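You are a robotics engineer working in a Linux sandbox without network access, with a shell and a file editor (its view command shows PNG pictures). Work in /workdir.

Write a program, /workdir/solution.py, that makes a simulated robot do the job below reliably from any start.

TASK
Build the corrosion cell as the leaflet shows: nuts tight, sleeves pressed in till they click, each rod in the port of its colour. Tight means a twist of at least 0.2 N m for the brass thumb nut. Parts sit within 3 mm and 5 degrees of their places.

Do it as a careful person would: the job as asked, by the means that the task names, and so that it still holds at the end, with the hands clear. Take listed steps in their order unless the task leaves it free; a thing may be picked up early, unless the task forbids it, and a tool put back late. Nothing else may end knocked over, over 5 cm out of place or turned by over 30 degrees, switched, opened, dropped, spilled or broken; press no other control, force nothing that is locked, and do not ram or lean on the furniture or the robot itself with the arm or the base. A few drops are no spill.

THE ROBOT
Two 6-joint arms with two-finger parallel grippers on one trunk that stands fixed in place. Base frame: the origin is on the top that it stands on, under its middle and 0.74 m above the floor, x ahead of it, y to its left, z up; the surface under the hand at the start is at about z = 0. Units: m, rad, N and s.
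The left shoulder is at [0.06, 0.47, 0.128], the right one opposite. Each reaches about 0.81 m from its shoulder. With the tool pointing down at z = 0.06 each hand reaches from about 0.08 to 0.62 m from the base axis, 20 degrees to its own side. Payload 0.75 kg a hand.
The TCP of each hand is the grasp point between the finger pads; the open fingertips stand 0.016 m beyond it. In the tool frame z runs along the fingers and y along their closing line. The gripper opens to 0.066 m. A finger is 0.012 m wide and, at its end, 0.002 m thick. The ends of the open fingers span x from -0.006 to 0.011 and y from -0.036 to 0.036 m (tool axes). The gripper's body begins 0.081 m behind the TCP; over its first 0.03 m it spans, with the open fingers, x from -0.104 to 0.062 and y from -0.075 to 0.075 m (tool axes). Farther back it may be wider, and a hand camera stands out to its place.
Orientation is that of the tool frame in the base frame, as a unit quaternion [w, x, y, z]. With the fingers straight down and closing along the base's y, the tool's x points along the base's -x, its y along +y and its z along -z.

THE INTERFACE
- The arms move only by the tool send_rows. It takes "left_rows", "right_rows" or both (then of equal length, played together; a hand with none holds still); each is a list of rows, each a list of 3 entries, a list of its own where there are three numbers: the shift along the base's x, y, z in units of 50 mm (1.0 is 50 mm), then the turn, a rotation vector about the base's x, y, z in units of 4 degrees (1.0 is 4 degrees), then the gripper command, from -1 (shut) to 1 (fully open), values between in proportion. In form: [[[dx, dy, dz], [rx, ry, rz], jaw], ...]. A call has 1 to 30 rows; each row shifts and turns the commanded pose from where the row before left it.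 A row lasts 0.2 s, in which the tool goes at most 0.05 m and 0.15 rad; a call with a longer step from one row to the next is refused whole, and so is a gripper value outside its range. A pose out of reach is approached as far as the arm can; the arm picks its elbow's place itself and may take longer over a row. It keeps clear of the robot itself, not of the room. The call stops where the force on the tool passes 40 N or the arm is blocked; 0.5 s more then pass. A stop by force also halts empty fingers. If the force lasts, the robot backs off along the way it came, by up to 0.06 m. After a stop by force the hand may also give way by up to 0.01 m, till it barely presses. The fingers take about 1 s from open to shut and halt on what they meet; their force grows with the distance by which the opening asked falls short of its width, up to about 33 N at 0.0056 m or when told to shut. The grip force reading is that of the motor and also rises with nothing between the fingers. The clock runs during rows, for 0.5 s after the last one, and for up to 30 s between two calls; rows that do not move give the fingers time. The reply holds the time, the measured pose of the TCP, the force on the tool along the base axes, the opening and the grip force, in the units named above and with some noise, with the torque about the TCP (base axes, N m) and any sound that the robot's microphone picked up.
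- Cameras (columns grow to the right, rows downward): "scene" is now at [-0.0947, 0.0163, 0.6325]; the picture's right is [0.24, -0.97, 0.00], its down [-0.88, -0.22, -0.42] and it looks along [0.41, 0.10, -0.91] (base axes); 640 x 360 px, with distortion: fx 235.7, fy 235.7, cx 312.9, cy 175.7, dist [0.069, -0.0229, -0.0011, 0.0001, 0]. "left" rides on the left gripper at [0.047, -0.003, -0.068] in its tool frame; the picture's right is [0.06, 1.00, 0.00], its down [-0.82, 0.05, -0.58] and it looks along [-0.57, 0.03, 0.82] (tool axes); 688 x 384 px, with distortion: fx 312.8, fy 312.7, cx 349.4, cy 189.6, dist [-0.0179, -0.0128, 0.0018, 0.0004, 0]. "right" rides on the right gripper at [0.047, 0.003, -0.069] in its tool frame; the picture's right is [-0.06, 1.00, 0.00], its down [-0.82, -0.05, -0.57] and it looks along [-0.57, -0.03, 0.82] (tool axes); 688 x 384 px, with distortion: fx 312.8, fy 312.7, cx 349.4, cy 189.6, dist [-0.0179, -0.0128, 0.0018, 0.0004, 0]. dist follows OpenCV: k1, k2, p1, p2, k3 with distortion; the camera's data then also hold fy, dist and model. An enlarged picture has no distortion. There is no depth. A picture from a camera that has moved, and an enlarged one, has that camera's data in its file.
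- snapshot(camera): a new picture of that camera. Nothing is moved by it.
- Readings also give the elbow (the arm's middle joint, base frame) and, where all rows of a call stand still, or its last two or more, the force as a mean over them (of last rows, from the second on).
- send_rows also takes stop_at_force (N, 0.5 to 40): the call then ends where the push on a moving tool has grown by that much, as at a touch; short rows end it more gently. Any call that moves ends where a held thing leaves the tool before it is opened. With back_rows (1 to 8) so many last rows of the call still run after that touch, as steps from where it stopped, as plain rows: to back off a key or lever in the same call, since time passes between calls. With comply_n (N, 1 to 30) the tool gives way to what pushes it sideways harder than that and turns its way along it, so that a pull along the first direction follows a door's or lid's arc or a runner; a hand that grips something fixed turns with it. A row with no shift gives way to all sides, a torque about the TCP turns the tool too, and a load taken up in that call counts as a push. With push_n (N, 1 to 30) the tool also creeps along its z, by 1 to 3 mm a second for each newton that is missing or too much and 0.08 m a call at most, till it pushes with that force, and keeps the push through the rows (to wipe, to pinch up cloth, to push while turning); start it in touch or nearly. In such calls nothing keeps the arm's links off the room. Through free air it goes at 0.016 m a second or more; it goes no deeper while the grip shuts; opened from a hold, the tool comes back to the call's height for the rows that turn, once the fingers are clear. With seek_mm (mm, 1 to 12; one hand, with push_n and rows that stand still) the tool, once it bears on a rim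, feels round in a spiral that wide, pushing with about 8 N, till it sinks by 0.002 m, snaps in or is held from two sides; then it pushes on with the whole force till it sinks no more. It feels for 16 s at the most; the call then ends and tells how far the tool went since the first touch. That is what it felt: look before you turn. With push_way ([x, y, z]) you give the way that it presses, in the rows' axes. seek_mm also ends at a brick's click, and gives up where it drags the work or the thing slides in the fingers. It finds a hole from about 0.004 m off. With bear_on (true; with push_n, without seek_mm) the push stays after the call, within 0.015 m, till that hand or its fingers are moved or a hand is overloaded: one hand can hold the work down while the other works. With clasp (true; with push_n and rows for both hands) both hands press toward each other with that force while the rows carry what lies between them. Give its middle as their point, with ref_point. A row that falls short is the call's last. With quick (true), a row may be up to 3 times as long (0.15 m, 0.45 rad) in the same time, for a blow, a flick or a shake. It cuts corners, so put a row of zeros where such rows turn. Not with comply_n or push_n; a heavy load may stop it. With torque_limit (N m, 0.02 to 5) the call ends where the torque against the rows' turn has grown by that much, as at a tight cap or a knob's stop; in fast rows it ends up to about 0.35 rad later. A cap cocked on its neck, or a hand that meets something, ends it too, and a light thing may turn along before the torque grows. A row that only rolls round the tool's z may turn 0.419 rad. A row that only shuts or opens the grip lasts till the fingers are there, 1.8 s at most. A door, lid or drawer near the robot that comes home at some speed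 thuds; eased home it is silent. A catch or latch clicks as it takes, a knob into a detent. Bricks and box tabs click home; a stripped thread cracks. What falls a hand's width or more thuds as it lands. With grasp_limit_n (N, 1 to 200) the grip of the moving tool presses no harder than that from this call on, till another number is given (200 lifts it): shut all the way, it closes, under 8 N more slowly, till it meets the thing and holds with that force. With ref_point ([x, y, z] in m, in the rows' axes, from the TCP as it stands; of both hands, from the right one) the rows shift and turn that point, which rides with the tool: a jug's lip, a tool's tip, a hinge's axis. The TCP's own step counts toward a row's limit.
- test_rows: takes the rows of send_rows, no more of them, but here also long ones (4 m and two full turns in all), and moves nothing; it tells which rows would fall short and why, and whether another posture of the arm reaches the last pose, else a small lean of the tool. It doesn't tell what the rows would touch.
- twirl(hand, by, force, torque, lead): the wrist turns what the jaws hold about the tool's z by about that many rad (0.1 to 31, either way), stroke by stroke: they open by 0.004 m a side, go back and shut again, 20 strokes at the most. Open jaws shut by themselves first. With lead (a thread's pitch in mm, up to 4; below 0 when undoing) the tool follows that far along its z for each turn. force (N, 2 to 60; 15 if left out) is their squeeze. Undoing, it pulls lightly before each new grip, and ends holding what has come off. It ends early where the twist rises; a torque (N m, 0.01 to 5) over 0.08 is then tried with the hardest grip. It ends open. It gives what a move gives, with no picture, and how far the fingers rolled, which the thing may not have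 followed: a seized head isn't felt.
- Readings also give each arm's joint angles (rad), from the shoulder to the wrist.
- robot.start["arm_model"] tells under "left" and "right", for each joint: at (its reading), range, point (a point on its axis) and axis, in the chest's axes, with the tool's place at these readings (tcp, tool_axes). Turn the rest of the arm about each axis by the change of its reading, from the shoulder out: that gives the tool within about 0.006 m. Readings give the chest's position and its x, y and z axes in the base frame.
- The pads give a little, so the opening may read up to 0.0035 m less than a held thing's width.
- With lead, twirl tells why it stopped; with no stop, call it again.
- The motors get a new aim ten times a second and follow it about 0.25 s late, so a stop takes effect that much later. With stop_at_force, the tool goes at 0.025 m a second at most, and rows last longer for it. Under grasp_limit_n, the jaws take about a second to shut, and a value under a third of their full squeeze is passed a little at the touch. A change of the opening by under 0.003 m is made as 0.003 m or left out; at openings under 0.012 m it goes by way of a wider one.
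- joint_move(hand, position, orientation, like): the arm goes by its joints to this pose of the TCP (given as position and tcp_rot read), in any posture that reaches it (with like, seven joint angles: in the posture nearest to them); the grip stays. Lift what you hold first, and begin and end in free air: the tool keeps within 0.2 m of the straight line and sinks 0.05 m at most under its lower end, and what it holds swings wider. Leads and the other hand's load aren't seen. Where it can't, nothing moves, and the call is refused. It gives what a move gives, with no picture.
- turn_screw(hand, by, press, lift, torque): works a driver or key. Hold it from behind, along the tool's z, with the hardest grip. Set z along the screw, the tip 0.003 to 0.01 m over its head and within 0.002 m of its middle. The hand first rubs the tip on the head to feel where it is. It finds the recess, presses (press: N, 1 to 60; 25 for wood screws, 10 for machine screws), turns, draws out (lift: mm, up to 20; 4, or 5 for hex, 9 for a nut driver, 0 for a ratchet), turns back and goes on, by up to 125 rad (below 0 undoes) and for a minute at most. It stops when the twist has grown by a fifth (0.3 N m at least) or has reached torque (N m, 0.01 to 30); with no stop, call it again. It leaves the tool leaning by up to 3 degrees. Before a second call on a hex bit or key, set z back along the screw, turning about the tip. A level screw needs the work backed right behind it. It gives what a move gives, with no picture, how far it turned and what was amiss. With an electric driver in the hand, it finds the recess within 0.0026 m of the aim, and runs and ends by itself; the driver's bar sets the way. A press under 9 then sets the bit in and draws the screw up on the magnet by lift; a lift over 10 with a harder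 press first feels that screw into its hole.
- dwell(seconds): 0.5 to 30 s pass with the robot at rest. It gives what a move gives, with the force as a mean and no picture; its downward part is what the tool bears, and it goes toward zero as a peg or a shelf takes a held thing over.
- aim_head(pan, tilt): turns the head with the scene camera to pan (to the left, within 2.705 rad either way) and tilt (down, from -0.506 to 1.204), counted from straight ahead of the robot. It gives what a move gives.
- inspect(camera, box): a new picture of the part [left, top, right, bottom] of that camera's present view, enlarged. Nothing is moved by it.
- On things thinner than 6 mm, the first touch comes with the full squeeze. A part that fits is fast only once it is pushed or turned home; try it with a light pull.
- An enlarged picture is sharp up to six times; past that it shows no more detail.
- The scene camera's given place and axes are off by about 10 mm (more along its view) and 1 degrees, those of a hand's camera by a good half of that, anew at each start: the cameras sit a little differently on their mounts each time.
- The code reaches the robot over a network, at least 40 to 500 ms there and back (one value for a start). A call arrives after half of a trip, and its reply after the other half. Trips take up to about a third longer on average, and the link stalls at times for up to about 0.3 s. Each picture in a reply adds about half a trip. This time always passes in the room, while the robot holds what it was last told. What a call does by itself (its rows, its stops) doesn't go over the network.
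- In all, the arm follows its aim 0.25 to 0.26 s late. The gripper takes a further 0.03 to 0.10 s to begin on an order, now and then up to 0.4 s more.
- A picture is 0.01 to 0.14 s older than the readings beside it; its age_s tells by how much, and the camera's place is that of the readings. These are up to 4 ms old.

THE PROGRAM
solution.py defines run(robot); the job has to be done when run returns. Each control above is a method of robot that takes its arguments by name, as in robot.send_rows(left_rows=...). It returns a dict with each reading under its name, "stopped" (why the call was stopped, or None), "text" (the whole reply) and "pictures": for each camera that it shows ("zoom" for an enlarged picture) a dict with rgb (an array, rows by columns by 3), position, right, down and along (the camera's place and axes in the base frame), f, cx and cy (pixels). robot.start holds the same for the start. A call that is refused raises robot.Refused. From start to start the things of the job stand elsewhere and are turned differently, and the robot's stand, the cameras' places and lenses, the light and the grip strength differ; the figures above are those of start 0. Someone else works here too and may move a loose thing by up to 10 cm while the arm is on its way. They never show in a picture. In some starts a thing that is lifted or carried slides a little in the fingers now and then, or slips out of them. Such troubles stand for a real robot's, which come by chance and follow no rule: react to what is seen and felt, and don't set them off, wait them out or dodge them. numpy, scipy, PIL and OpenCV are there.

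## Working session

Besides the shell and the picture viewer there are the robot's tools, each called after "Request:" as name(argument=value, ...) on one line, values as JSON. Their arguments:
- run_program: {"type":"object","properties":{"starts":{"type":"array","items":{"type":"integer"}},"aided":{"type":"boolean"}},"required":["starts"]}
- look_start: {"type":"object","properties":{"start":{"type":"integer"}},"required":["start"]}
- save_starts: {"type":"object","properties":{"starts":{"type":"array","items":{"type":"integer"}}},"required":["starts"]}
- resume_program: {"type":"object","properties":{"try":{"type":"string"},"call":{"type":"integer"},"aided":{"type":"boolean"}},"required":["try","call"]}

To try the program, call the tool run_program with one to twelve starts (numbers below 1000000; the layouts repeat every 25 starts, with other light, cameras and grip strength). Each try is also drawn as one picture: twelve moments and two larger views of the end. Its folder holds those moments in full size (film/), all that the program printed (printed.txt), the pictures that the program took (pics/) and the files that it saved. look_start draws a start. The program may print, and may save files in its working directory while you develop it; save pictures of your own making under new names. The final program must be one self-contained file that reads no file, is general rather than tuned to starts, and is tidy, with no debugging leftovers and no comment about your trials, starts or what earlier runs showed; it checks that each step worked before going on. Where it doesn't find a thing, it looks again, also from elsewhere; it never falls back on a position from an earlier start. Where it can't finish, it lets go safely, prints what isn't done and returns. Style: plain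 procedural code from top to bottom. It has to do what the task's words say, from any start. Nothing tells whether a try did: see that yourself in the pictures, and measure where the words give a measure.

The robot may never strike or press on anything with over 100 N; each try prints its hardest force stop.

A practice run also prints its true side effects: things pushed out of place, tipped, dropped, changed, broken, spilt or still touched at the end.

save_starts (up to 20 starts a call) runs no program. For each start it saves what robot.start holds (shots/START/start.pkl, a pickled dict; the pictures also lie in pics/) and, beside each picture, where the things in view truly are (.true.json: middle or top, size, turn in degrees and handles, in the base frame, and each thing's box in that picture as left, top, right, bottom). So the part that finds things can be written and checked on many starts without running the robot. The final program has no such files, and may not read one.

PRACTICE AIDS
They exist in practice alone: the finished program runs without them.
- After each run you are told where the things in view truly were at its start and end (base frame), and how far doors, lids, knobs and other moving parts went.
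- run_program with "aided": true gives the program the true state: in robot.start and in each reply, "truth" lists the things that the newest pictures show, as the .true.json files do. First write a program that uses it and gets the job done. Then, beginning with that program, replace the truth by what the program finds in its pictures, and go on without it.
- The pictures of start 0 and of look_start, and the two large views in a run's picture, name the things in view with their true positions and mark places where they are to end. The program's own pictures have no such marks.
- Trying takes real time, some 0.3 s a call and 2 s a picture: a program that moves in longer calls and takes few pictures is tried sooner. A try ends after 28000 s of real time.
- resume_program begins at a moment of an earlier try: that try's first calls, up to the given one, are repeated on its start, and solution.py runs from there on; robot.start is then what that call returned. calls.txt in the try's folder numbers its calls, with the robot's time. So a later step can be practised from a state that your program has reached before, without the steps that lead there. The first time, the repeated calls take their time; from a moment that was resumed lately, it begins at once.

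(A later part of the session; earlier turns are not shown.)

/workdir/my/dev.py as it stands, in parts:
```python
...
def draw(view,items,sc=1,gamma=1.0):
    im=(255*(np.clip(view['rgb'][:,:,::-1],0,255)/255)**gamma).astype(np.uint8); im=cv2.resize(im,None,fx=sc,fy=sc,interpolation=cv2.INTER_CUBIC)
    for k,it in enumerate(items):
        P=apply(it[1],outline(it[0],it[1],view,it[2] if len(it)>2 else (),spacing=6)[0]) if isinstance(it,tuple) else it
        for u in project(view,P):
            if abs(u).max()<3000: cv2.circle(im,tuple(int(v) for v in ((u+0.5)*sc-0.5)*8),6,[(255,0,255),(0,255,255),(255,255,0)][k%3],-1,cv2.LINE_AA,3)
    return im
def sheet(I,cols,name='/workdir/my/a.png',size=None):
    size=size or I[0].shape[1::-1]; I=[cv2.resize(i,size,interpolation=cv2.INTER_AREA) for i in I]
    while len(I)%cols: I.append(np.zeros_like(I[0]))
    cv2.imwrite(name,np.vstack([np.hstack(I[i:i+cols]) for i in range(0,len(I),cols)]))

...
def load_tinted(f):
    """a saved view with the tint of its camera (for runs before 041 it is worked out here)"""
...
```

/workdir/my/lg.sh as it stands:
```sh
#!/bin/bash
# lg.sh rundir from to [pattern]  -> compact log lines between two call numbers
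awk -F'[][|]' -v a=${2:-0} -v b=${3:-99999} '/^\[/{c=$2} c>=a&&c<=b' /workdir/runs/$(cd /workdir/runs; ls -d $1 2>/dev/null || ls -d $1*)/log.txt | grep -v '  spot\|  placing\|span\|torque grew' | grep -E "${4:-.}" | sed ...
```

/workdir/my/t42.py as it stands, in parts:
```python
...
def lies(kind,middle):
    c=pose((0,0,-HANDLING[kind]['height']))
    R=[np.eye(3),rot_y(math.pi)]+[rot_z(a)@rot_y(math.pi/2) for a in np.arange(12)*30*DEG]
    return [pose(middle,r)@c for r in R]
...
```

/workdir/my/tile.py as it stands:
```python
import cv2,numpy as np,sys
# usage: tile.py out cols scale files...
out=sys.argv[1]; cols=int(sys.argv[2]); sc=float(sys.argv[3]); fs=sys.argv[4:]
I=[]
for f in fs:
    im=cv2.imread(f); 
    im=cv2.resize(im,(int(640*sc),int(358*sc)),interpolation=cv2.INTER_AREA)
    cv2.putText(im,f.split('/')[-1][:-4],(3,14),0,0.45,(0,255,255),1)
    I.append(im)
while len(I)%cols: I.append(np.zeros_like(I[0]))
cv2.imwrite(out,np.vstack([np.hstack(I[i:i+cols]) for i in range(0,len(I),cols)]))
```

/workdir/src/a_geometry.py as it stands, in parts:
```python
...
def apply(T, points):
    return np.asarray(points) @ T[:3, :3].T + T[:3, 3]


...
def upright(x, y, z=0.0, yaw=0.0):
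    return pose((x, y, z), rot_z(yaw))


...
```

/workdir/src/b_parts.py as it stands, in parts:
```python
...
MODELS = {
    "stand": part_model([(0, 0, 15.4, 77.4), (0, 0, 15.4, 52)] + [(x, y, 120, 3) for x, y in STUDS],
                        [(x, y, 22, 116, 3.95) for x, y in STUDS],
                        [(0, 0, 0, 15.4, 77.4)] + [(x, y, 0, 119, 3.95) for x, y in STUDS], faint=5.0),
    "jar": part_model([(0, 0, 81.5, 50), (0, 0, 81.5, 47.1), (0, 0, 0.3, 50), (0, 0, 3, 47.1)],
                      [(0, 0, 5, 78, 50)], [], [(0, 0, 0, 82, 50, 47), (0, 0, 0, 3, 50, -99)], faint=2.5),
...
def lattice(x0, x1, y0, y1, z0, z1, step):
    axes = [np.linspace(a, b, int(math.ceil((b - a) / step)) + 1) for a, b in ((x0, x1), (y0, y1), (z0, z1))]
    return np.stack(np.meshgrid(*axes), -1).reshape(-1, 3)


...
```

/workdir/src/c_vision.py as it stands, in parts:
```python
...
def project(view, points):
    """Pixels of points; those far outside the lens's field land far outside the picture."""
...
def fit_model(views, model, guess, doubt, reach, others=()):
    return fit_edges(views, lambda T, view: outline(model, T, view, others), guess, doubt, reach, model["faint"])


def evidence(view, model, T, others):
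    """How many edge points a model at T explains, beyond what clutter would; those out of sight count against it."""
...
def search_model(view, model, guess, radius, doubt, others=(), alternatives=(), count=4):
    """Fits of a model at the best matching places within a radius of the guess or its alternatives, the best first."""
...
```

View /workdir/my/a.png

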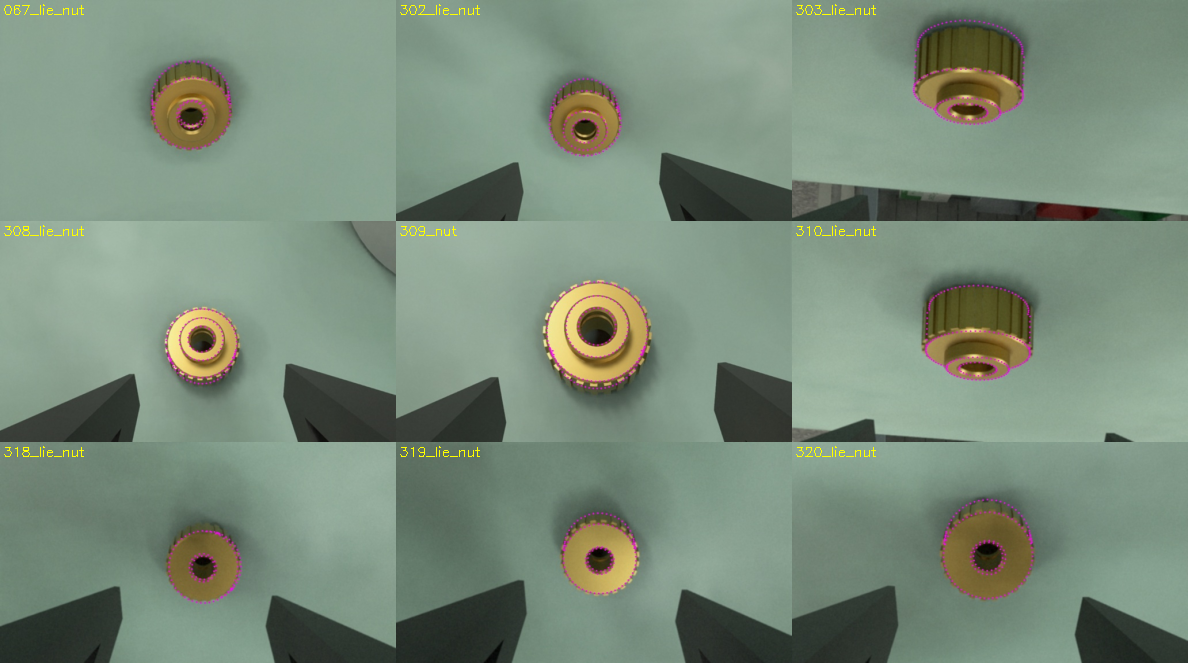

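```bash
cd /workdir; W=210 my/lg.sh 057_start231 400 1400 'STEP|TROUBLE|PLAN|searching|lie .*evidence ([2-9][0-9]|1[0-9][0-9])' | grep -v 'STEP \(tight\|snug\)' | head -50; W=210 my/lg.sh 057_start231 60 130 'stock|   (sleeve|nut)' ; grep -A20 'stock' runs/057_start231/log.txt | grep -E 'sleeve|nut' | head -12;  echo 39;  W=260 my/lg.sh 057_start39 0 200 'calibrated|TROUBLE|sight left|fingers'
```

```text
477 STEP install_next ['sleeve'] 
477 PLAN sleeve right [40. 0.] 2.3864431024160706 0
482 TROUBLE the sleeve is not where it was File "solution.py", line 1463, in locate
484 STEP install_next ['sleeve'] 
495 searching ['sleeve'] [[0.17, -0.39], [0.41, -0.12], [0.66, -0.24], [0.65, 0.31], [0.67, -0.49]]
498 lie sleeve #78 [ 170. -392. 0.] (181.3 -385.3 10.3 | -51.2 -25.7 -153.3) tilt 89 evidence 33 share 0.68 
622 lie sleeve #186 [ 390. -258. 104.] (365.6 -254.4 114.1 | 57.3 0.9 0.9) tilt 89 evidence 36 share 0.94 
651 lie sleeve #212 [ 170. -392. 0.] (181.4 -385.5 10.8 | -51.1 -25.9 -153.1) tilt 89 evidence 31 share 0.59 
742 PLAN sleeve None None inf 0
742 PLAN RESCUE sleeve (365.6 -254.4 114.1 | 57.3 0.9 0.9) inf None
742 PLAN RESCUE sleeve (365.6 -254.4 114.1 | 57.3 0.9 0.9) 3.1939446743900706 ('right', 0.0112, array([100., 0.]), '(233.5 -198.7 10.3 | 28.6 -49.6 -60.0)')
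746 TROUBLE the sleeve is not where it was File "solution.py", line 1463, in locate
748 STEP install_next ['sleeve'] 
759 searching ['sleeve'] [[0.17, -0.39], [0.41, -0.12], [0.66, -0.24], [0.65, 0.31], [0.67, -0.49]]
762 lie sleeve #296 [ 170. -392. 0.] (181.3 -385.1 10.4 | -51.2 -25.7 -153.3) tilt 89 evidence 37 share 0.70 
782 lie sleeve #315 [ 388. -184. 42.] (392.8 -169.8 46.3 | -13.2 -3.0 -179.3) tilt 14 evidence 27 share 0.83 
915 lie sleeve #430 [ 170. -392. 0.] (181.6 -385.4 10.7 | -51.0 -26.1 -152.9) tilt 89 evidence 30 share 0.60 
1003 PLAN sleeve None None inf 0
1003 PLAN sleeve right [100. -10.] 4.921902957521615 0
1006 lie sleeve #507 [ 39.89 -334.36 0. ] (37.5 -332.0 0.3 | 0.2 -0.1 0.0) tilt 0 evidence 119 share 0.97 
1033 STEP install_next ['sleeve'] 
1033 PLAN sleeve None None inf 0
1033 PLAN sleeve right [300. -15.] 3.440191699851777 0
1036 lie sleeve #517 [ 541.49 -240.55 0. ] (539.8 -242.1 0.6 | 0 -0.1 0.0) tilt 0 evidence 102 share 0.99 
1077 STEP install_next ['sleeve'] 
1077 PLAN sleeve None None inf 0
1077 PLAN sleeve right [270. 0.] 2.217632924667176 0
1079 lie sleeve #527 [ 215.73 -130.31 0. ] (214.7 -129.7 0.2 | 0 0.2 -0.0) tilt 0 evidence 131 share 0.98 
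1115 STEP install_next ['sleeve'] 
1115 PLAN sleeve None None inf 0
1115 PLAN sleeve right [180. 0.] 2.1338712355847926 0
1117 lie sleeve #537 [177.87 -89.91 0. ] (177.0 -89.1 0.1 | 0.2 0 0.0) tilt 0 evidence 123 share 0.96 
1148 STEP install_next ['sleeve'] 
1148 PLAN sleeve None None inf 0
1148 PLAN sleeve right [80. 10.] 2.8584928611926075 0
1150 lie sleeve #547 [ 142.4 -170.2 0. ] (141.2 -168.7 0.4 | 0 -0.2 0.0) tilt 0 evidence 121 share 0.96 
1176 STEP install_next ['sleeve'] 
1176 PLAN sleeve None None inf 0
1176 PLAN RESCUE sleeve (181.3 -385.1 10.4 | -51.2 -25.7 -153.3) inf None
1176 PLAN RESCUE sleeve (181.3 -385.1 10.4 | -51.2 -25.7 -153.3) 2.873018894518483 ('right', np.float64(0.017), array([ 30., -40.]), '(227.8 145.6 10.3 | 53.8 19.6 20.0)')
1178 lie sleeve #557 [ 169.67 -390.93 0.23] (181.7 -385.2 11.6 | -51.2 -25.7 -153.3) tilt 91 evidence 78 share 0.72 
1194 PLAN sleeve None None inf 0
1194 PLAN RESCUE sleeve (227.8 145.6 10.3 | 53.8 19.6 20.0) 1.6660076775002601 ('left', np.float64(0.017), array([200., 50.]), '(120.0 120.0 0 | 0 0.0 0.0)')
1199 lie sleeve #561 [240. 150. 0.] (228.1 144.9 10.4 | 53.8 19.8 20.2) tilt 90 evidence 132 share 0.94 
1216 PLAN sleeve left [280. 5.] 2.5652054640569273 0
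1218 lie sleeve #565 [120. 120. 0.] (117.9 125.6 0.1 | -0.2 0.2 -0.0) tilt 0 evidence 102 share 0.94 
1242 STEP press_home [] 
1256 STEP install_next ['green rod'] 
1256 PLAN green rod right [80. 15.] 1.2808599677364816 0
1279 STEP install_next ['red rod'] 
74 stock 
 nut (264.8 -145.7 0 | 0 0.0 0.0) 
 nut (318.7 -417.9 0 | 0 0.0 -0.0) 
 nut (368.3 -481.7 0 | 0 0.0 0.0) 
 sleeve (227.9 -352.2 0 | 0 0.0 -0.0) 
 sleeve (215.7 -130.3 0 | 0 0.0 0.0) 
 sleeve (39.9 -334.4 0 | 0 0.0 -0.0) 
 sleeve (177.9 -89.9 0 | 0 0.0 -0.0) 
 sleeve (142.4 -170.2 0 | 0 0.0 -0.0) 
 sleeve (541.5 -240.6 0 | 0 0.0 -0.0) 
   nut (264.8 -145.7 0.0 | tilt 0.0 0.0 yaw 0.0)  
   nut (318.7 -417.9 0.0 | tilt 0.0 0.0 yaw -0.0)  
   nut (368.3 -481.7 0.0 | tilt 0.0 0.0 yaw 0.0)  
   sleeve (227.9 -352.2 0.0 | tilt 0.0 0.0 yaw -0.0)  
   sleeve (215.7 -130.3 0.0 | tilt 0.0 0.0 yaw 0.0)  
   sleeve (39.9 -334.4 0.0 | tilt 0.0 0.0 yaw -0.0)  
   sleeve (177.9 -89.9 0.0 | tilt 0.0 0.0 yaw -0.0)  
   sleeve (142.4 -170.2 0.0 | tilt 0.0 0.0 yaw -0.0)  
   sleeve (541.5 -240.6 0.0 | tilt 0.0 0.0 yaw -0.0)  
39
24 fingers right 0.89 [np.float64(20.139999999999997), np.float64(65.74000000000001)] [-4.31 -2.71 4.24 -3.23 0.94 3.38]
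38 calibrated right [0.54 0.52 0.39 0.18 0.13] given [ 0.08 0.06 -0.37] offsets [ 0. 2.16 2.83 -54.07 8.81 -27.28] base (0.0 0 0.0 | 0 0.0 0.0)
44 fingers left 0.86 [np.float64(19.439999999999998), np.float64(65.54)] [ 0.59 -2.46 1.81 10.17 11.96 -2.32]
46 sight left #7 (186.7 275.1 2.3 | 2.3 1.9 24.0) 1.00 
49 sight left #8 (204.0 288.5 0.8 | 0.2 -0.5 23.5) 0.99 
52 sight left #9 (204.0 285.9 1.0 | -0.2 -0.1 25.4) 0.99 
55 sight left #10 (201.8 286.4 -0.3 | 0.2 0.3 25.8) 1.00 
58 sight left #11 (202.3 287.2 -0.1 | 0.2 0.1 26.0) 1.00 
61 sight left #12 (394.8 -46.8 2.0 | -0.4 1.3 -144.5) 0.63 
64 sight left #13 (396.1 -48.6 -0.5 | 0.1 -0.2 88.2) 0.95 
64 calibrated left [0.18 0.15 0.48 0.39 0.13 2.32 0.13] given [ 0.16 -0.37 -0.25] offsets [ 0. 4.64 2.95 51.12 -11.09 -45.93] base (319.6 326.8 0 | 0 0.0 -72.5)
64 TROUBLE the left arm's views do not agree File "solution.py", line 1948, in calibrate
83 fingers right 0.88 [np.float64(19.64), np.float64(65.74000000000001)] [-4.34 -2.71 4.26 -2.98 0.69 3.51]
97 calibrated right [0.51 0.34 0.46 0.27 0.34] given [ 0.15 -0.03 -0.47] offsets [ 0. 0.73 3.37 -54.67 9.32 -24.55] base (0.0 0 0.0 | 0 0.0 0.0)
103 fingers left 0.88 [np.float64(20.34), np.float64(65.84)] [ 0.6 -2.45 1.83 10.09 11.74 -2.24]
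105 sight left #20 (203.5 285.5 -0.4 | 0 0.2 26.1) 1.00 
108 sight left #21 (203.8 289.2 0.6 | 0.2 -0.6 23.6) 0.99 
111 sight left #22 (203.9 286.2 0.7 | -0.2 -0.2 25.3) 1.00 
114 sight left #23 (202.0 286.7 -0.3 | 0.2 0.2 25.7) 1.00 
117 sight left #24 (202.2 287.1 0 | 0.2 0 25.6) 1.00 
120 sight left #25 (396.0 -48.7 1.0 | -0.1 0 87.7) 0.96 
123 sight left #26 (395.8 -49.5 0.7 | 0.1 0 87.8) 0.95 
123 calibrated left [0.13 0.12 0.42 0.41 0.11 0.18 0.41] given [-0. -0.18 -0.26] offsets [ 0. 4.61 2.47 50.65 -11.66 -38.23] base (-2.8 -8.0 0 | 0 0.0 -1.2)
```

```bash
cd /workdir; W=210 my/lg.sh 057_start231 477 500 ; d=runs/057_start231/dbg; ls $d | sed -n '143,156p' | grep jpg | tr '\n' ' '; python3 my/tile.py my/a.png 3 0.62 $d/073*.jpg $d/074*.jpg $d/075*.jpg $d/078*.jpg $d/186*.jpg $d/557*.jpg
```

```text
477 STEP install_next ['sleeve'] 
477 PLAN sleeve right [40. 0.] 2.3864431024160706 0
481 any way [(-58, 0.0, 25, 0), (-60, 0.0, 25, 0), (-61, 0.0, 26, 0), (-61, 0.0, 25, 0), (-62, 0.0, 25, 0)]
481 lie sleeve #74 [ 227.92 -352.22 0. ] (234.9 -352.4 1.5 | -17.1 -17.0 -135.0) tilt 25 evidence -58 share 0.00 
482 measure sleeve #75 (221.5 -349.8 0 | 0 0 -0.0) 0.00 
482 TROUBLE the sleeve is not where it was File "solution.py", line 1463, in locate
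484 STEP install_next ['sleeve'] 
495 scene view #76
495 searching ['sleeve'] [[0.17, -0.39], [0.41, -0.12], [0.66, -0.24], [0.65, 0.31], [0.67, -0.49]]
497 search view [ 172. -392. 0.] #77
498 any way [(33, 0.68, 89, 0), (-14, 0.36, 17, 4), (-16, 0.37, 27, 1), (-16, 0.39, 23, -2), (-19, 0.37, 157, -1)]
498 lie sleeve #78 [ 170. -392. 0.] (181.3 -385.3 10.3 | -51.2 -25.7 -153.3) tilt 89 evidence 33 share 0.68 
499 any way [(-4, 0.54, 90, 2), (-6, 0.52, 90, 2), (-17, 0.55, 90, -2), (-18, 0.55, 90, -1), (-18, 0.55, 90, 1)]
499 lie sleeve #79 [ 424. -366. 0.] (421.1 -344.2 12.0 | 12.3 -56.0 -77.6) tilt 90 evidence -4 share 0.54 
500 any way [(-20, 0.3, 90, 17), (-20, 0.34, 90, 16), (-24, 0.26, 90, 15), (-28, 0.34, 90, 20), (-33, 0.25, 139, 16)]
500 lie sleeve #80 [ 408. -368. 15.4] (408.3 -380.3 27.8 | -7.2 56.8 97.2) tilt 90 evidence -20 share 0.30 
072_lid.jpg 073_lid.jpg 074_lie_sleeve.jpg 075_sleeve.jpg 076_scene.jpg 077_search.jpg 078_lie_sleeve.jpg 
```

View /workdir/my/a.png

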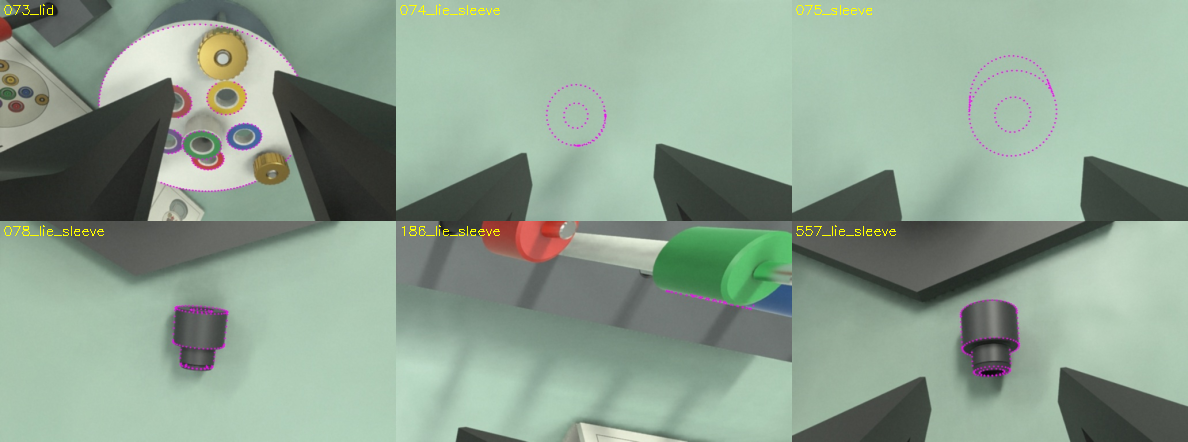

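```bash
cd /workdir; ls runs/057_start231/film; W=200 my/lg.sh 057_start231 74 480 'STEP|PLAN|route|>' | head -40; ls runs/057_start231/pics | head -5; ls runs/057_start231/pics | wc -l
```

```text
00_0s.png
01_66s.png
02_169s.png
03_275s.png
04_555s.png
05_852s.png
06_1139s.png
07_1412s.png
08_1877s.png
09_2318s.png
10_3012s.png
11_3248s.png
74 STEP install_next ['jar'] 
74 PLAN jar left [290. 0.] 0.7394038331186576 0
108 STEP install_next ['gasket'] 
108 PLAN gasket left [300. 0.] 2.1027610326793127 0
136 STEP install_next ['lid'] 
136 PLAN lid left [330. 0.] 0.9392234787142681 0
166 STEP install_next ['nut'] 
166 PLAN nut right [120. 5.] 2.6494487542246112 0
205 STEP install_next ['nut'] 
205 PLAN nut right [10. 10.] 2.7922472736381536 0
231 STEP install_next ['nut'] 
231 PLAN nut right [0. 0.] 2.0110356914904592 0
261 STEP run_down [] 
297 STEP run_down [] 
333 STEP run_down [] 
366 STEP snug_down [] 
381 STEP snug_down [] 
402 STEP snug_down [] 
420 STEP tighten [] 
438 STEP tighten [] 
458 STEP tighten [] 
477 STEP install_next ['sleeve'] 
477 PLAN sleeve right [40. 0.] 2.3864431024160706 0
000_left.json
000_left.png
000_right.json
000_right.png
000_scene.json
1504
```

View /workdir/runs/057_start231/film.png

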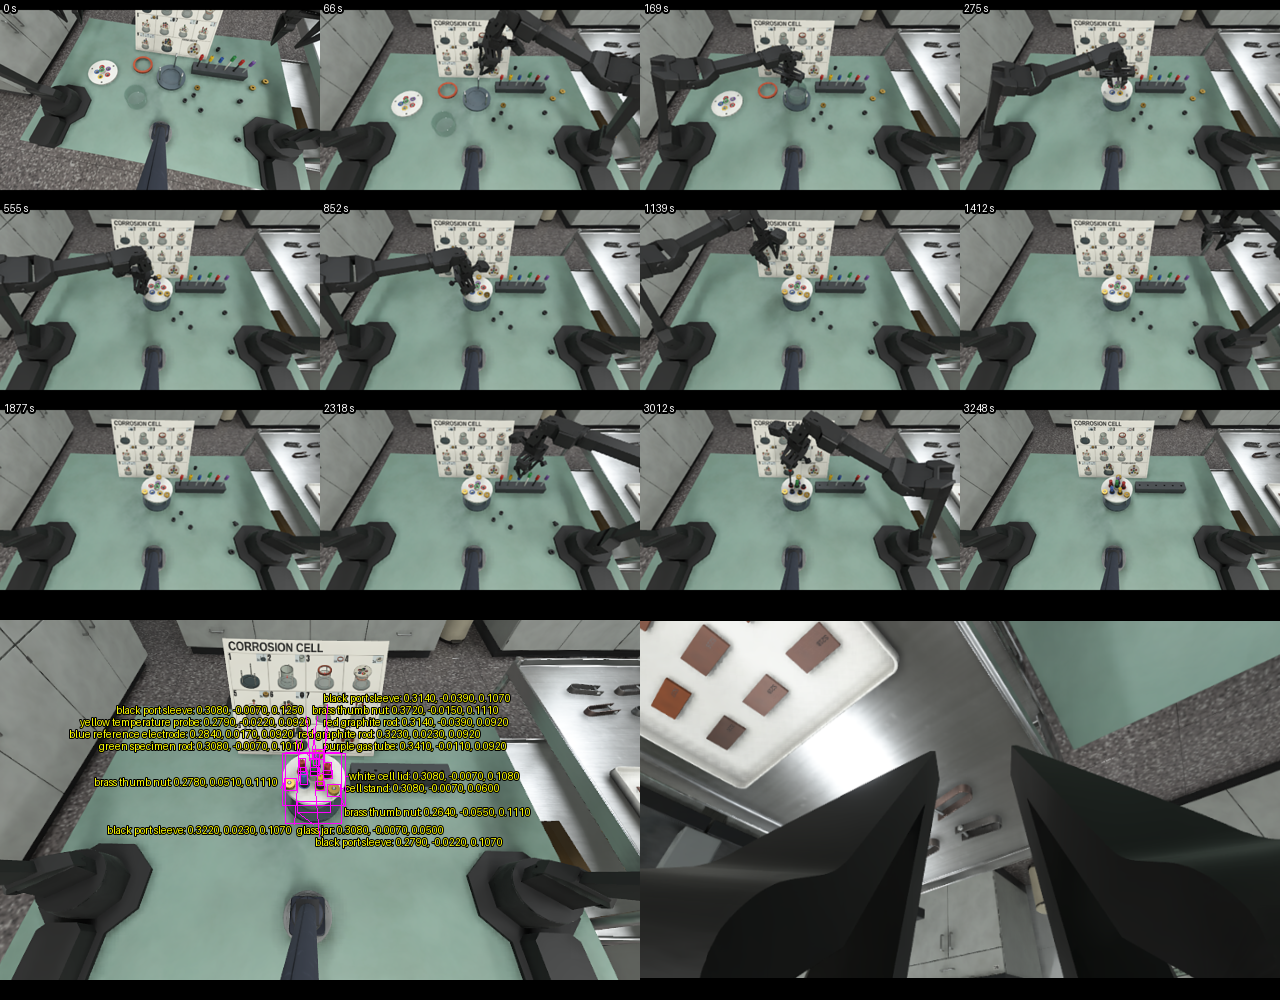

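```bash
cd /workdir; python3 -c "
import cv2,numpy as np
ims=[cv2.imread('runs/057_start231/film/'+f) for f in ('03_275s.png','05_852s.png','06_1139s.png')]
print(ims[0].shape)
h,w=ims[0].shape[:2]
cv2.imwrite('my/a.png',np.hstack([cv2.resize(i[int(h*.45):int(h*.85),int(w*.5):int(w*.8)],None,fx=1280/3/(w*.3),fy=1280/3/(w*.3),interpolation=cv2.INTER_CUBIC) for i in ims]))"; grep -n 'STEP' runs/057_start231/log.txt | sed -n '14,20p'
```

```text
(400, 640, 3)
334:[402|761|1152] STEP snug_down [] 
349:[420|803|1213] STEP tighten [] 
362:[438|830|1245] STEP tighten [] 
378:[458|869|1294] STEP tighten [] 
394:[477|903|1338] STEP install_next ['sleeve'] 
400:[484|917|1353] STEP install_next ['sleeve'] 
830:[748|1682|2647] STEP install_next ['sleeve'] 
```

View /workdir/my/a.png

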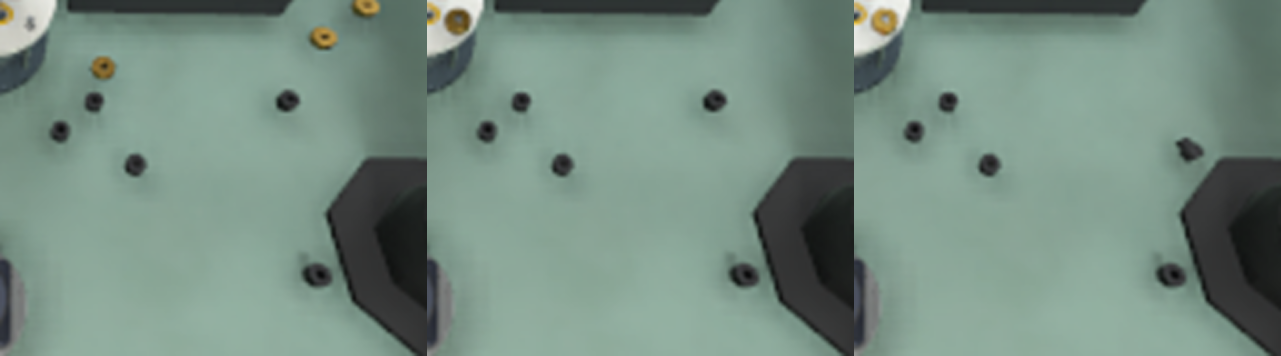

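```bash
cd /workdir; cat my/dev.py; ls my/*.py | tr '\n' ' '
```

```text
import sys,pickle,glob,os
for f in sorted(glob.glob('/workdir/src/[a-z]_*.py')): exec(compile(open(f).read(),f,'exec'))
np.set_printoptions(precision=2,suppress=True,linewidth=200)
def draw(view,items,sc=1,gamma=1.0):
    im=(255*(np.clip(view['rgb'][:,:,::-1],0,255)/255)**gamma).astype(np.uint8); im=cv2.resize(im,None,fx=sc,fy=sc,interpolation=cv2.INTER_CUBIC)
    for k,it in enumerate(items):
        P=apply(it[1],outline(it[0],it[1],view,it[2] if len(it)>2 else (),spacing=6)[0]) if isinstance(it,tuple) else it
        for u in project(view,P):
            if abs(u).max()<3000: cv2.circle(im,tuple(int(v) for v in ((u+0.5)*sc-0.5)*8),6,[(255,0,255),(0,255,255),(255,255,0)][k%3],-1,cv2.LINE_AA,3)
    return im
def sheet(I,cols,name='/workdir/my/a.png',size=None):
    size=size or I[0].shape[1::-1]; I=[cv2.resize(i,size,interpolation=cv2.INTER_AREA) for i in I]
    while len(I)%cols: I.append(np.zeros_like(I[0]))
    cv2.imwrite(name,np.vstack([np.hstack(I[i:i+cols]) for i in range(0,len(I),cols)]))

def fmt(T): return '(%.1f %.1f %.1f | tilt %.2f %.2f yaw %.2f)'%(*(T[:3,3]*1000),T[0,2]/DEG,T[1,2]/DEG,yaw_of(T)/DEG)
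def load_view(f,camera=None):
    d=pickle.load(open(f,'rb')); pic=dict(d['pic'],rgb=cv2.imdecode(d['jpg'],cv2.IMREAD_COLOR))
    v=make_view(pic,d['camera'] if camera is None else camera); v.update({k:x for k,x in d.items() if k not in('jpg','hidden','camera','pic')}); v['raw']=pic
    v['hidden']=None if d['hidden'] is None else cv2.imdecode(d['hidden'],0)
    return v
import json,functools
@functools.cache
def run_tint(run,cam):
    p=json.load(open(run+'/pics/000_%s.json'%cam)); p['rgb']=cv2.imread(run+'/pics/000_%s.png'%cam)[:,:,::-1]; return tint_of(p)
def load_tinted(f):
    """a saved view with the tint of its camera (for runs before 041 it is worked out here)"""
    v=load_view(f); run=os.path.dirname(os.path.dirname(f))
    if 'tint' not in v:
        cam='scene' if 'q' not in v else min(('left','right'),key=lambda s:length((forward(s,v['q'])@CAMERA_MOUNT[s]-v['camera'])[:3,3]))
        v['tint']=run_tint(run,cam)
    if v['tint'] is not None: v['rgb']=make_view(v['raw'],v['camera'],v['tint'])['rgb']
    return v
my/dev.py my/devlib.py my/drag.py my/e1.py my/e10.py my/e11.py my/e12.py my/e13.py my/e14.py my/e15.py my/e16.py my/e17.py my/e18.py my/e19.py my/e2.py my/e20.py my/e21.py my/e22.py my/e23.py my/e24.py my/e25.py my/e26.py my/e27.py my/e28.py my/e3.py my/e4.py my/e5.py my/e6.py my/e7.py my/e8.py my/e9.py my/ed.py my/fing0.py my/fing1.py my/kin.py my/lidba.py my/meas1.py my/meas2.py my/meas3.py my/mock.py my/mont.py my/show.py my/snap.py my/sv.py my/t1.py my/t10.py my/t11.py my/t12.py my/t13.py my/t14.py my/t15.py my/t16.py my/t17.py my/t18.py my/t19.py my/t2.py my/t20.py my/t21.py my/t22.py my/t23.py my/t24.py my/t25.py my/t26.py my/t27.py my/t28.py my/t29.py my/t3.py my/t30.py my/t31.py my/t32.py my/t33.py my/t4.py my/t40.py my/t41.py my/t42.py my/t43.py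 my/t44.py my/t45.py my/t46.py my/t47.py my/t48.py my/t49.py my/t5.py my/t50.py my/t51.py my/t52.py my/t53.py my/t54.py my/t55.py my/t56.py my/t57.py my/t58.py my/t59.py my/t6.py my/t60.py my/t61.py my/t62.py my/t63.py my/t64.py my/t65.py my/t66.py my/t67.py my/t68.py my/t69.py my/t7.py my/t70.py my/t71.py my/t72.py my/t73.py my/t74.py my/t75.py my/t76.py my/t77.py my/t78.py my/t79.py my/t8.py my/t80.py my/t81.py my/t82.py my/t83.py my/t84.py my/t85.py my/t86.py my/t87.py my/t9.py my/tile.py my/vis0.py my/x1.py my/x10.py my/x11.py my/x12.py my/x13.py my/x14.py my/x15.py my/x16.py my/x17.py my/x2.py my/x3.py my/x4.py my/x5.py my/x6.py my/x7.py my/x8.py my/x9.py my/x_common.py my/y1.py my/y2.py my/y3.py my/y4.py my/y5.py my/y6.py my/y7.py my/y8.py my/y9.py my/z_hooks.py 
```

```bash
cd /workdir; cat > my/t90.py <<'E'
import re,glob,pickle
out=[]
for d in sorted(sum([glob.glob('/workdir/runs/%s_start*'%p) for p in ('039','040','046','049','055','057')],[])):
    try: L=open(d+'/log.txt').read().split('\n')
    except: continue
    last=''
    for l in L:
        if 'PLAN' in l: last='plan'
        if 'search view' in l: last='search'
        m=re.search(r'\] lie (nut|sleeve) #(\d+) \[(.*?)\] \((\S+) (\S+) (\S+) .* tilt (\d+) evidence (-?\d+) share (\S+)',l)
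        if m:
            f=glob.glob(d+'/dbg/%03d_lie*.pkl'%int(m.group(2)))
            if f: out.append(dict(f=f[0],kind=m.group(1),ctx=last,xyz=[float(m.group(i)) for i in (4,5,6)],tilt=int(m.group(7)),ev=int(m.group(8)),share=float(m.group(9)),level=float(m.group(3).split()[2])))
pickle.dump(out,open('/workdir/my/lies.pkl','wb'))
import numpy as np
for kind in ('nut','sleeve'):
    a=[o for o in out if o['kind']==kind and o['ctx']=='plan']
    print(kind,len(a),np.percentile([o['ev'] for o in a],[1,5,10,25,50,90]),'search',sum(o['kind']==kind and o['ctx']=='search' for o in out))
    for o in a:
        if (o['ev']<62 and o['ev']>0) or o['tilt']>7 and o['ev']>0: print('  ',o['f'][14:].replace('dbg/','').replace('_lie_'+kind+'.pkl',''),o['tilt'],o['ev'],o['share'],o['xyz'][2],end=' |')
    print()
E
python3 my/t90.py
```

```text
nut 200 [ 16.15  46.95  55.9   79.    93.   118.  ] search 450
   040_start51/038 0 44 0.62 4.1 |   040_start56/057 9 57 0.68 1.5 |   040_start63/152 180 59 0.7 12.1 |   040_start63/156 179 55 0.58 14.9 |   046_start64/049 0 59 0.64 0.8 |   046_start76/038 0 47 0.64 3.1 |   049_start89/050 8 60 0.68 0.5 |   055_start226/039 0 49 0.64 3.9 |   055_start37/070 10 102 0.91 -0.5 |   055_start37/096 1 53 0.73 -1.0 |   055_start37/204 179 17 0.56 120.6 |   055_start37/208 92 115 0.74 14.5 |   055_start37/222 1 57 0.69 -0.7 |   055_start39/072 1 48 0.65 -0.2 |   055_start94/174 180 52 0.65 13.1 |   055_start94/178 90 63 0.66 11.5 |   057_start129/067 16 52 0.61 1.1 |   057_start129/069 16 53 0.65 2.0 |   057_start137/066 0 46 0.6 2.6 |   057_start228/063 179 67 0.64 16.3 |   057_start228/302 179 54 0.82 21.5 |   057_start228/303 179 38 0.57 17.3 |   057_start228/308 179 88 0.72 13.3 |   057_start228/310 179 36 0.58 13.3 |   057_start228/314 89 53 0.69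 9.8 |   057_start228/318 22 38 0.56 1.8 |   057_start228/320 1 36 0.56 2.3 |   057_start231/038 0 46 0.63 3.1 |   057_start39/061 0 56 0.61 0.3 |   057_start43/056 9 94 0.87 2.2 |
sleeve 356 [ 21.65  81.    87.    94.   101.   122.  ] search 1102
   040_start56/124 8 81 0.97 1.1 |   049_start86/077 8 79 0.95 0.4 |   055_start226/343 89 41 0.59 13.7 |   055_start226/347 89 80 0.77 10.4 |   055_start37/376 17 62 0.87 102.4 |   055_start39/101 7 59 0.85 0.4 |   057_start136/075 8 78 0.95 0.6 |   057_start231/557 91 78 0.72 11.6 |   057_start231/561 90 132 0.94 10.4 |   057_start37/102 9 71 0.92 0.3 |
```

```bash
cd /workdir; cat > my/t91.py <<'E'
exec(open('/workdir/my/dev.py').read())
note=lambda *a:0
I=[]
for f in ['057_start129/dbg/067','057_start129/dbg/069','057_start228/dbg/318','057_start228/dbg/320','057_start137/dbg/066','057_start231/dbg/038','055_start226/dbg/039','046_start76/dbg/038']:
    v=load_tinted('/workdir/runs/'+f+'_lie_nut.pkl'); m=MODELS['nut']; p=v['p']*(1,1,0)
    print(f)
    best=None
    for dz,cnt in ((0.004,3),(0.001,3),(0.001,6)):
        fits=search_model(v,m,upright(*p),0.014,[0.004,0.004,dz,0.02,0.02,0],v['others'],(),cnt)
        print('   ',dz,cnt,[(round(evidence(v,m,T,v['others'])),round(s,2),np.round((T[:3,3]-p)*1e3,1).tolist()) for T,s,_ in fits[:4]])
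    g=[fit_model([v],m,upright(*(p+d)),[0.004,0.004,0.001,0.02,0.02,0],0.002,v['others']) for d in lattice(-.004,.004,-.004,.004,0,0,.002)]
    T,s,_=max(g,key=lambda x:x[1]); print('    grid',round(evidence(v,m,T,v['others'])),round(s,2),np.round((T[:3,3]-p)*1e3,1))
    for X in (fits[0][0],T):
        im=draw(v,[(m,X)],2); c=(project(v,apply(T,(0,0,.008)))*2).astype(int); im=cv2.copyMakeBorder(im,200,200,200,200,0); I.append(im[c[1]+40:c[1]+360,c[0]+40:c[0]+360])
sheet(I,4,size=(260,260))
E
python3 my/t91.py
```

```text
057_start129/dbg/067
    0.004 3 [(44, 0.61, [-1.0, -0.5, 2.1]), (45, 0.59, [-1.0, -0.4, 2.4]), (47, 0.59, [-1.1, -0.4, 2.3])]
    0.001 3 [(96, 0.81, [-0.1, -0.5, 0.1]), (95, 0.81, [-0.2, -0.5, 0.1]), (95, 0.8, [-0.2, -0.5, 0.1])]
    0.001 6 [(96, 0.81, [-0.1, -0.5, 0.1]), (95, 0.81, [-0.2, -0.5, 0.1]), (95, 0.81, [-0.2, -0.5, 0.1]), (95, 0.8, [-0.2, -0.5, 0.1])]
    grid 98 0.82 [-0.1 -0.5  0.1]
057_start129/dbg/069
    0.004 3 [(44, 0.6, [-1.2, 1.4, 4.3]), (45, 0.6, [-1.3, 1.4, 4.4]), (44, 0.59, [-1.2, 1.4, 4.3])]
    0.001 3 [(55, 0.71, [-0.1, 0.3, -0.1]), (53, 0.71, [-0.1, 0.3, -0.1]), (-30, 0.39, [-0.8, 1.3, 0.1])]
    0.001 6 [(55, 0.71, [-0.1, 0.3, -0.1]), (53, 0.71, [-0.1, 0.3, -0.1]), (55, 0.71, [-0.1, 0.3, -0.1]), (56, 0.71, [-0.1, 0.3, -0.1])]
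    grid 54 0.72 [-0.1  0.3 -0.1]
057_start228/dbg/318
    0.004 3 [(29, 0.62, [1.2, 2.5, 4.2]), (30, 0.61, [1.3, 2.4, 4.1]), (30, 0.61, [1.3, 2.4, 4.1])]
    0.001 3 [(44, 0.67, [2.3, 0.6, -0.3]), (46, 0.66, [2.3, 0.6, -0.2]), (41, 0.66, [2.5, 0.6, -0.4])]
    0.001 6 [(44, 0.67, [2.3, 0.6, -0.3]), (46, 0.66, [2.3, 0.6, -0.2]), (41, 0.66, [2.5, 0.6, -0.4]), (46, 0.65, [2.5, 0.6, -0.4])]
    grid 48 0.68 [2.1 0.8 0.2]
057_start228/dbg/320
    0.004 3 [(27, 0.57, [0.4, 1.4, 2.1]), (23, 0.56, [-0.0, 2.3, 4.2]), (25, 0.56, [-0.0, 2.3, 4.2])]
    0.001 3 [(36, 0.64, [0.4, 0.5, 0.2]), (34, 0.64, [0.4, 0.5, 0.2]), (-73, 0.27, [0.2, 3.6, -0.3])]
    0.001 6 [(36, 0.64, [0.4, 0.5, 0.2]), (34, 0.64, [0.4, 0.5, 0.2]), (39, 0.64, [0.4, 0.5, 0.2]), (42, 0.63, [0.3, 0.3, 0.1])]
    grid 37 0.65 [0.3 0.4 0.1]
057_start137/dbg/066
    0.004 3 [(61, 0.67, [0.5, 0.2, 0.0]), (42, 0.59, [-0.4, 0.9, 2.6]), (47, 0.59, [-0.4, 0.9, 2.7])]
    0.001 3 [(61, 0.68, [0.7, 0.3, -0.5]), (59, 0.67, [0.7, 0.3, -0.7]), (58, 0.66, [0.5, 0.3, -0.5])]
    0.001 6 [(61, 0.68, [0.7, 0.3, -0.5]), (58, 0.68, [0.8, 0.3, -0.5]), (55, 0.68, [0.7, 0.3, -0.8]), (59, 0.67, [0.7, 0.3, -0.7])]
    grid 55 0.68 [ 0.7  0.3 -0.8]
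057_start231/dbg/038
    0.004 3 [(49, 0.63, [0.6, -0.9, 3.1]), (47, 0.63, [0.6, -0.9, 3.2]), (52, 0.62, [0.6, -1.0, 3.2])]
    0.001 3 [(60, 0.71, [-0.1, 0.5, -0.2]), (61, 0.7, [-0.1, 0.5, -0.2]), (60, 0.7, [-0.1, 0.5, -0.2])]
    0.001 6 [(60, 0.71, [-0.1, 0.5, -0.2]), (61, 0.7, [-0.1, 0.5, -0.2]), (60, 0.7, [-0.1, 0.5, -0.2]), (61, 0.7, [-0.1, 0.5, -0.2])]
    grid 63 0.71 [-0.1  0.5 -0.2]
055_start226/dbg/039
    0.004 3 [(51, 0.64, [1.8, -2.8, 3.9]), (52, 0.64, [1.8, -2.8, 3.9]), (52, 0.64, [1.8, -2.8, 3.9])]
    0.001 3 [(50, 0.68, [1.0, -0.7, -0.4]), (51, 0.68, [0.9, -0.8, -0.3]), (28, 0.52, [1.1, -1.9, 1.8])]
    0.001 6 [(50, 0.68, [1.0, -0.7, -0.4]), (51, 0.68, [0.9, -0.8, -0.3]), (50, 0.67, [0.9, -0.8, -0.3]), (54, 0.67, [0.9, -0.9, -0.3])]
    grid 53 0.68 [ 1.  -0.7 -0.3]
046_start76/dbg/038
    0.004 3 [(42, 0.62, [1.0, -1.8, 1.1]), (43, 0.61, [1.4, -2.4, 3.2]), (43, 0.61, [1.4, -2.5, 3.3])]
    0.001 3 [(61, 0.72, [1.0, -1.0, -0.4]), (59, 0.72, [1.0, -1.0, -0.3]), (51, 0.69, [0.9, -1.3, -0.1])]
    0.001 6 [(61, 0.72, [1.0, -1.0, -0.4]), (59, 0.72, [1.0, -1.0, -0.3]), (60, 0.72, [1.0, -1.0, -0.4]), (58, 0.72, [1.0, -1.0, -0.3])]
    grid 58 0.72 [ 1.  -1.  -0.3]
```

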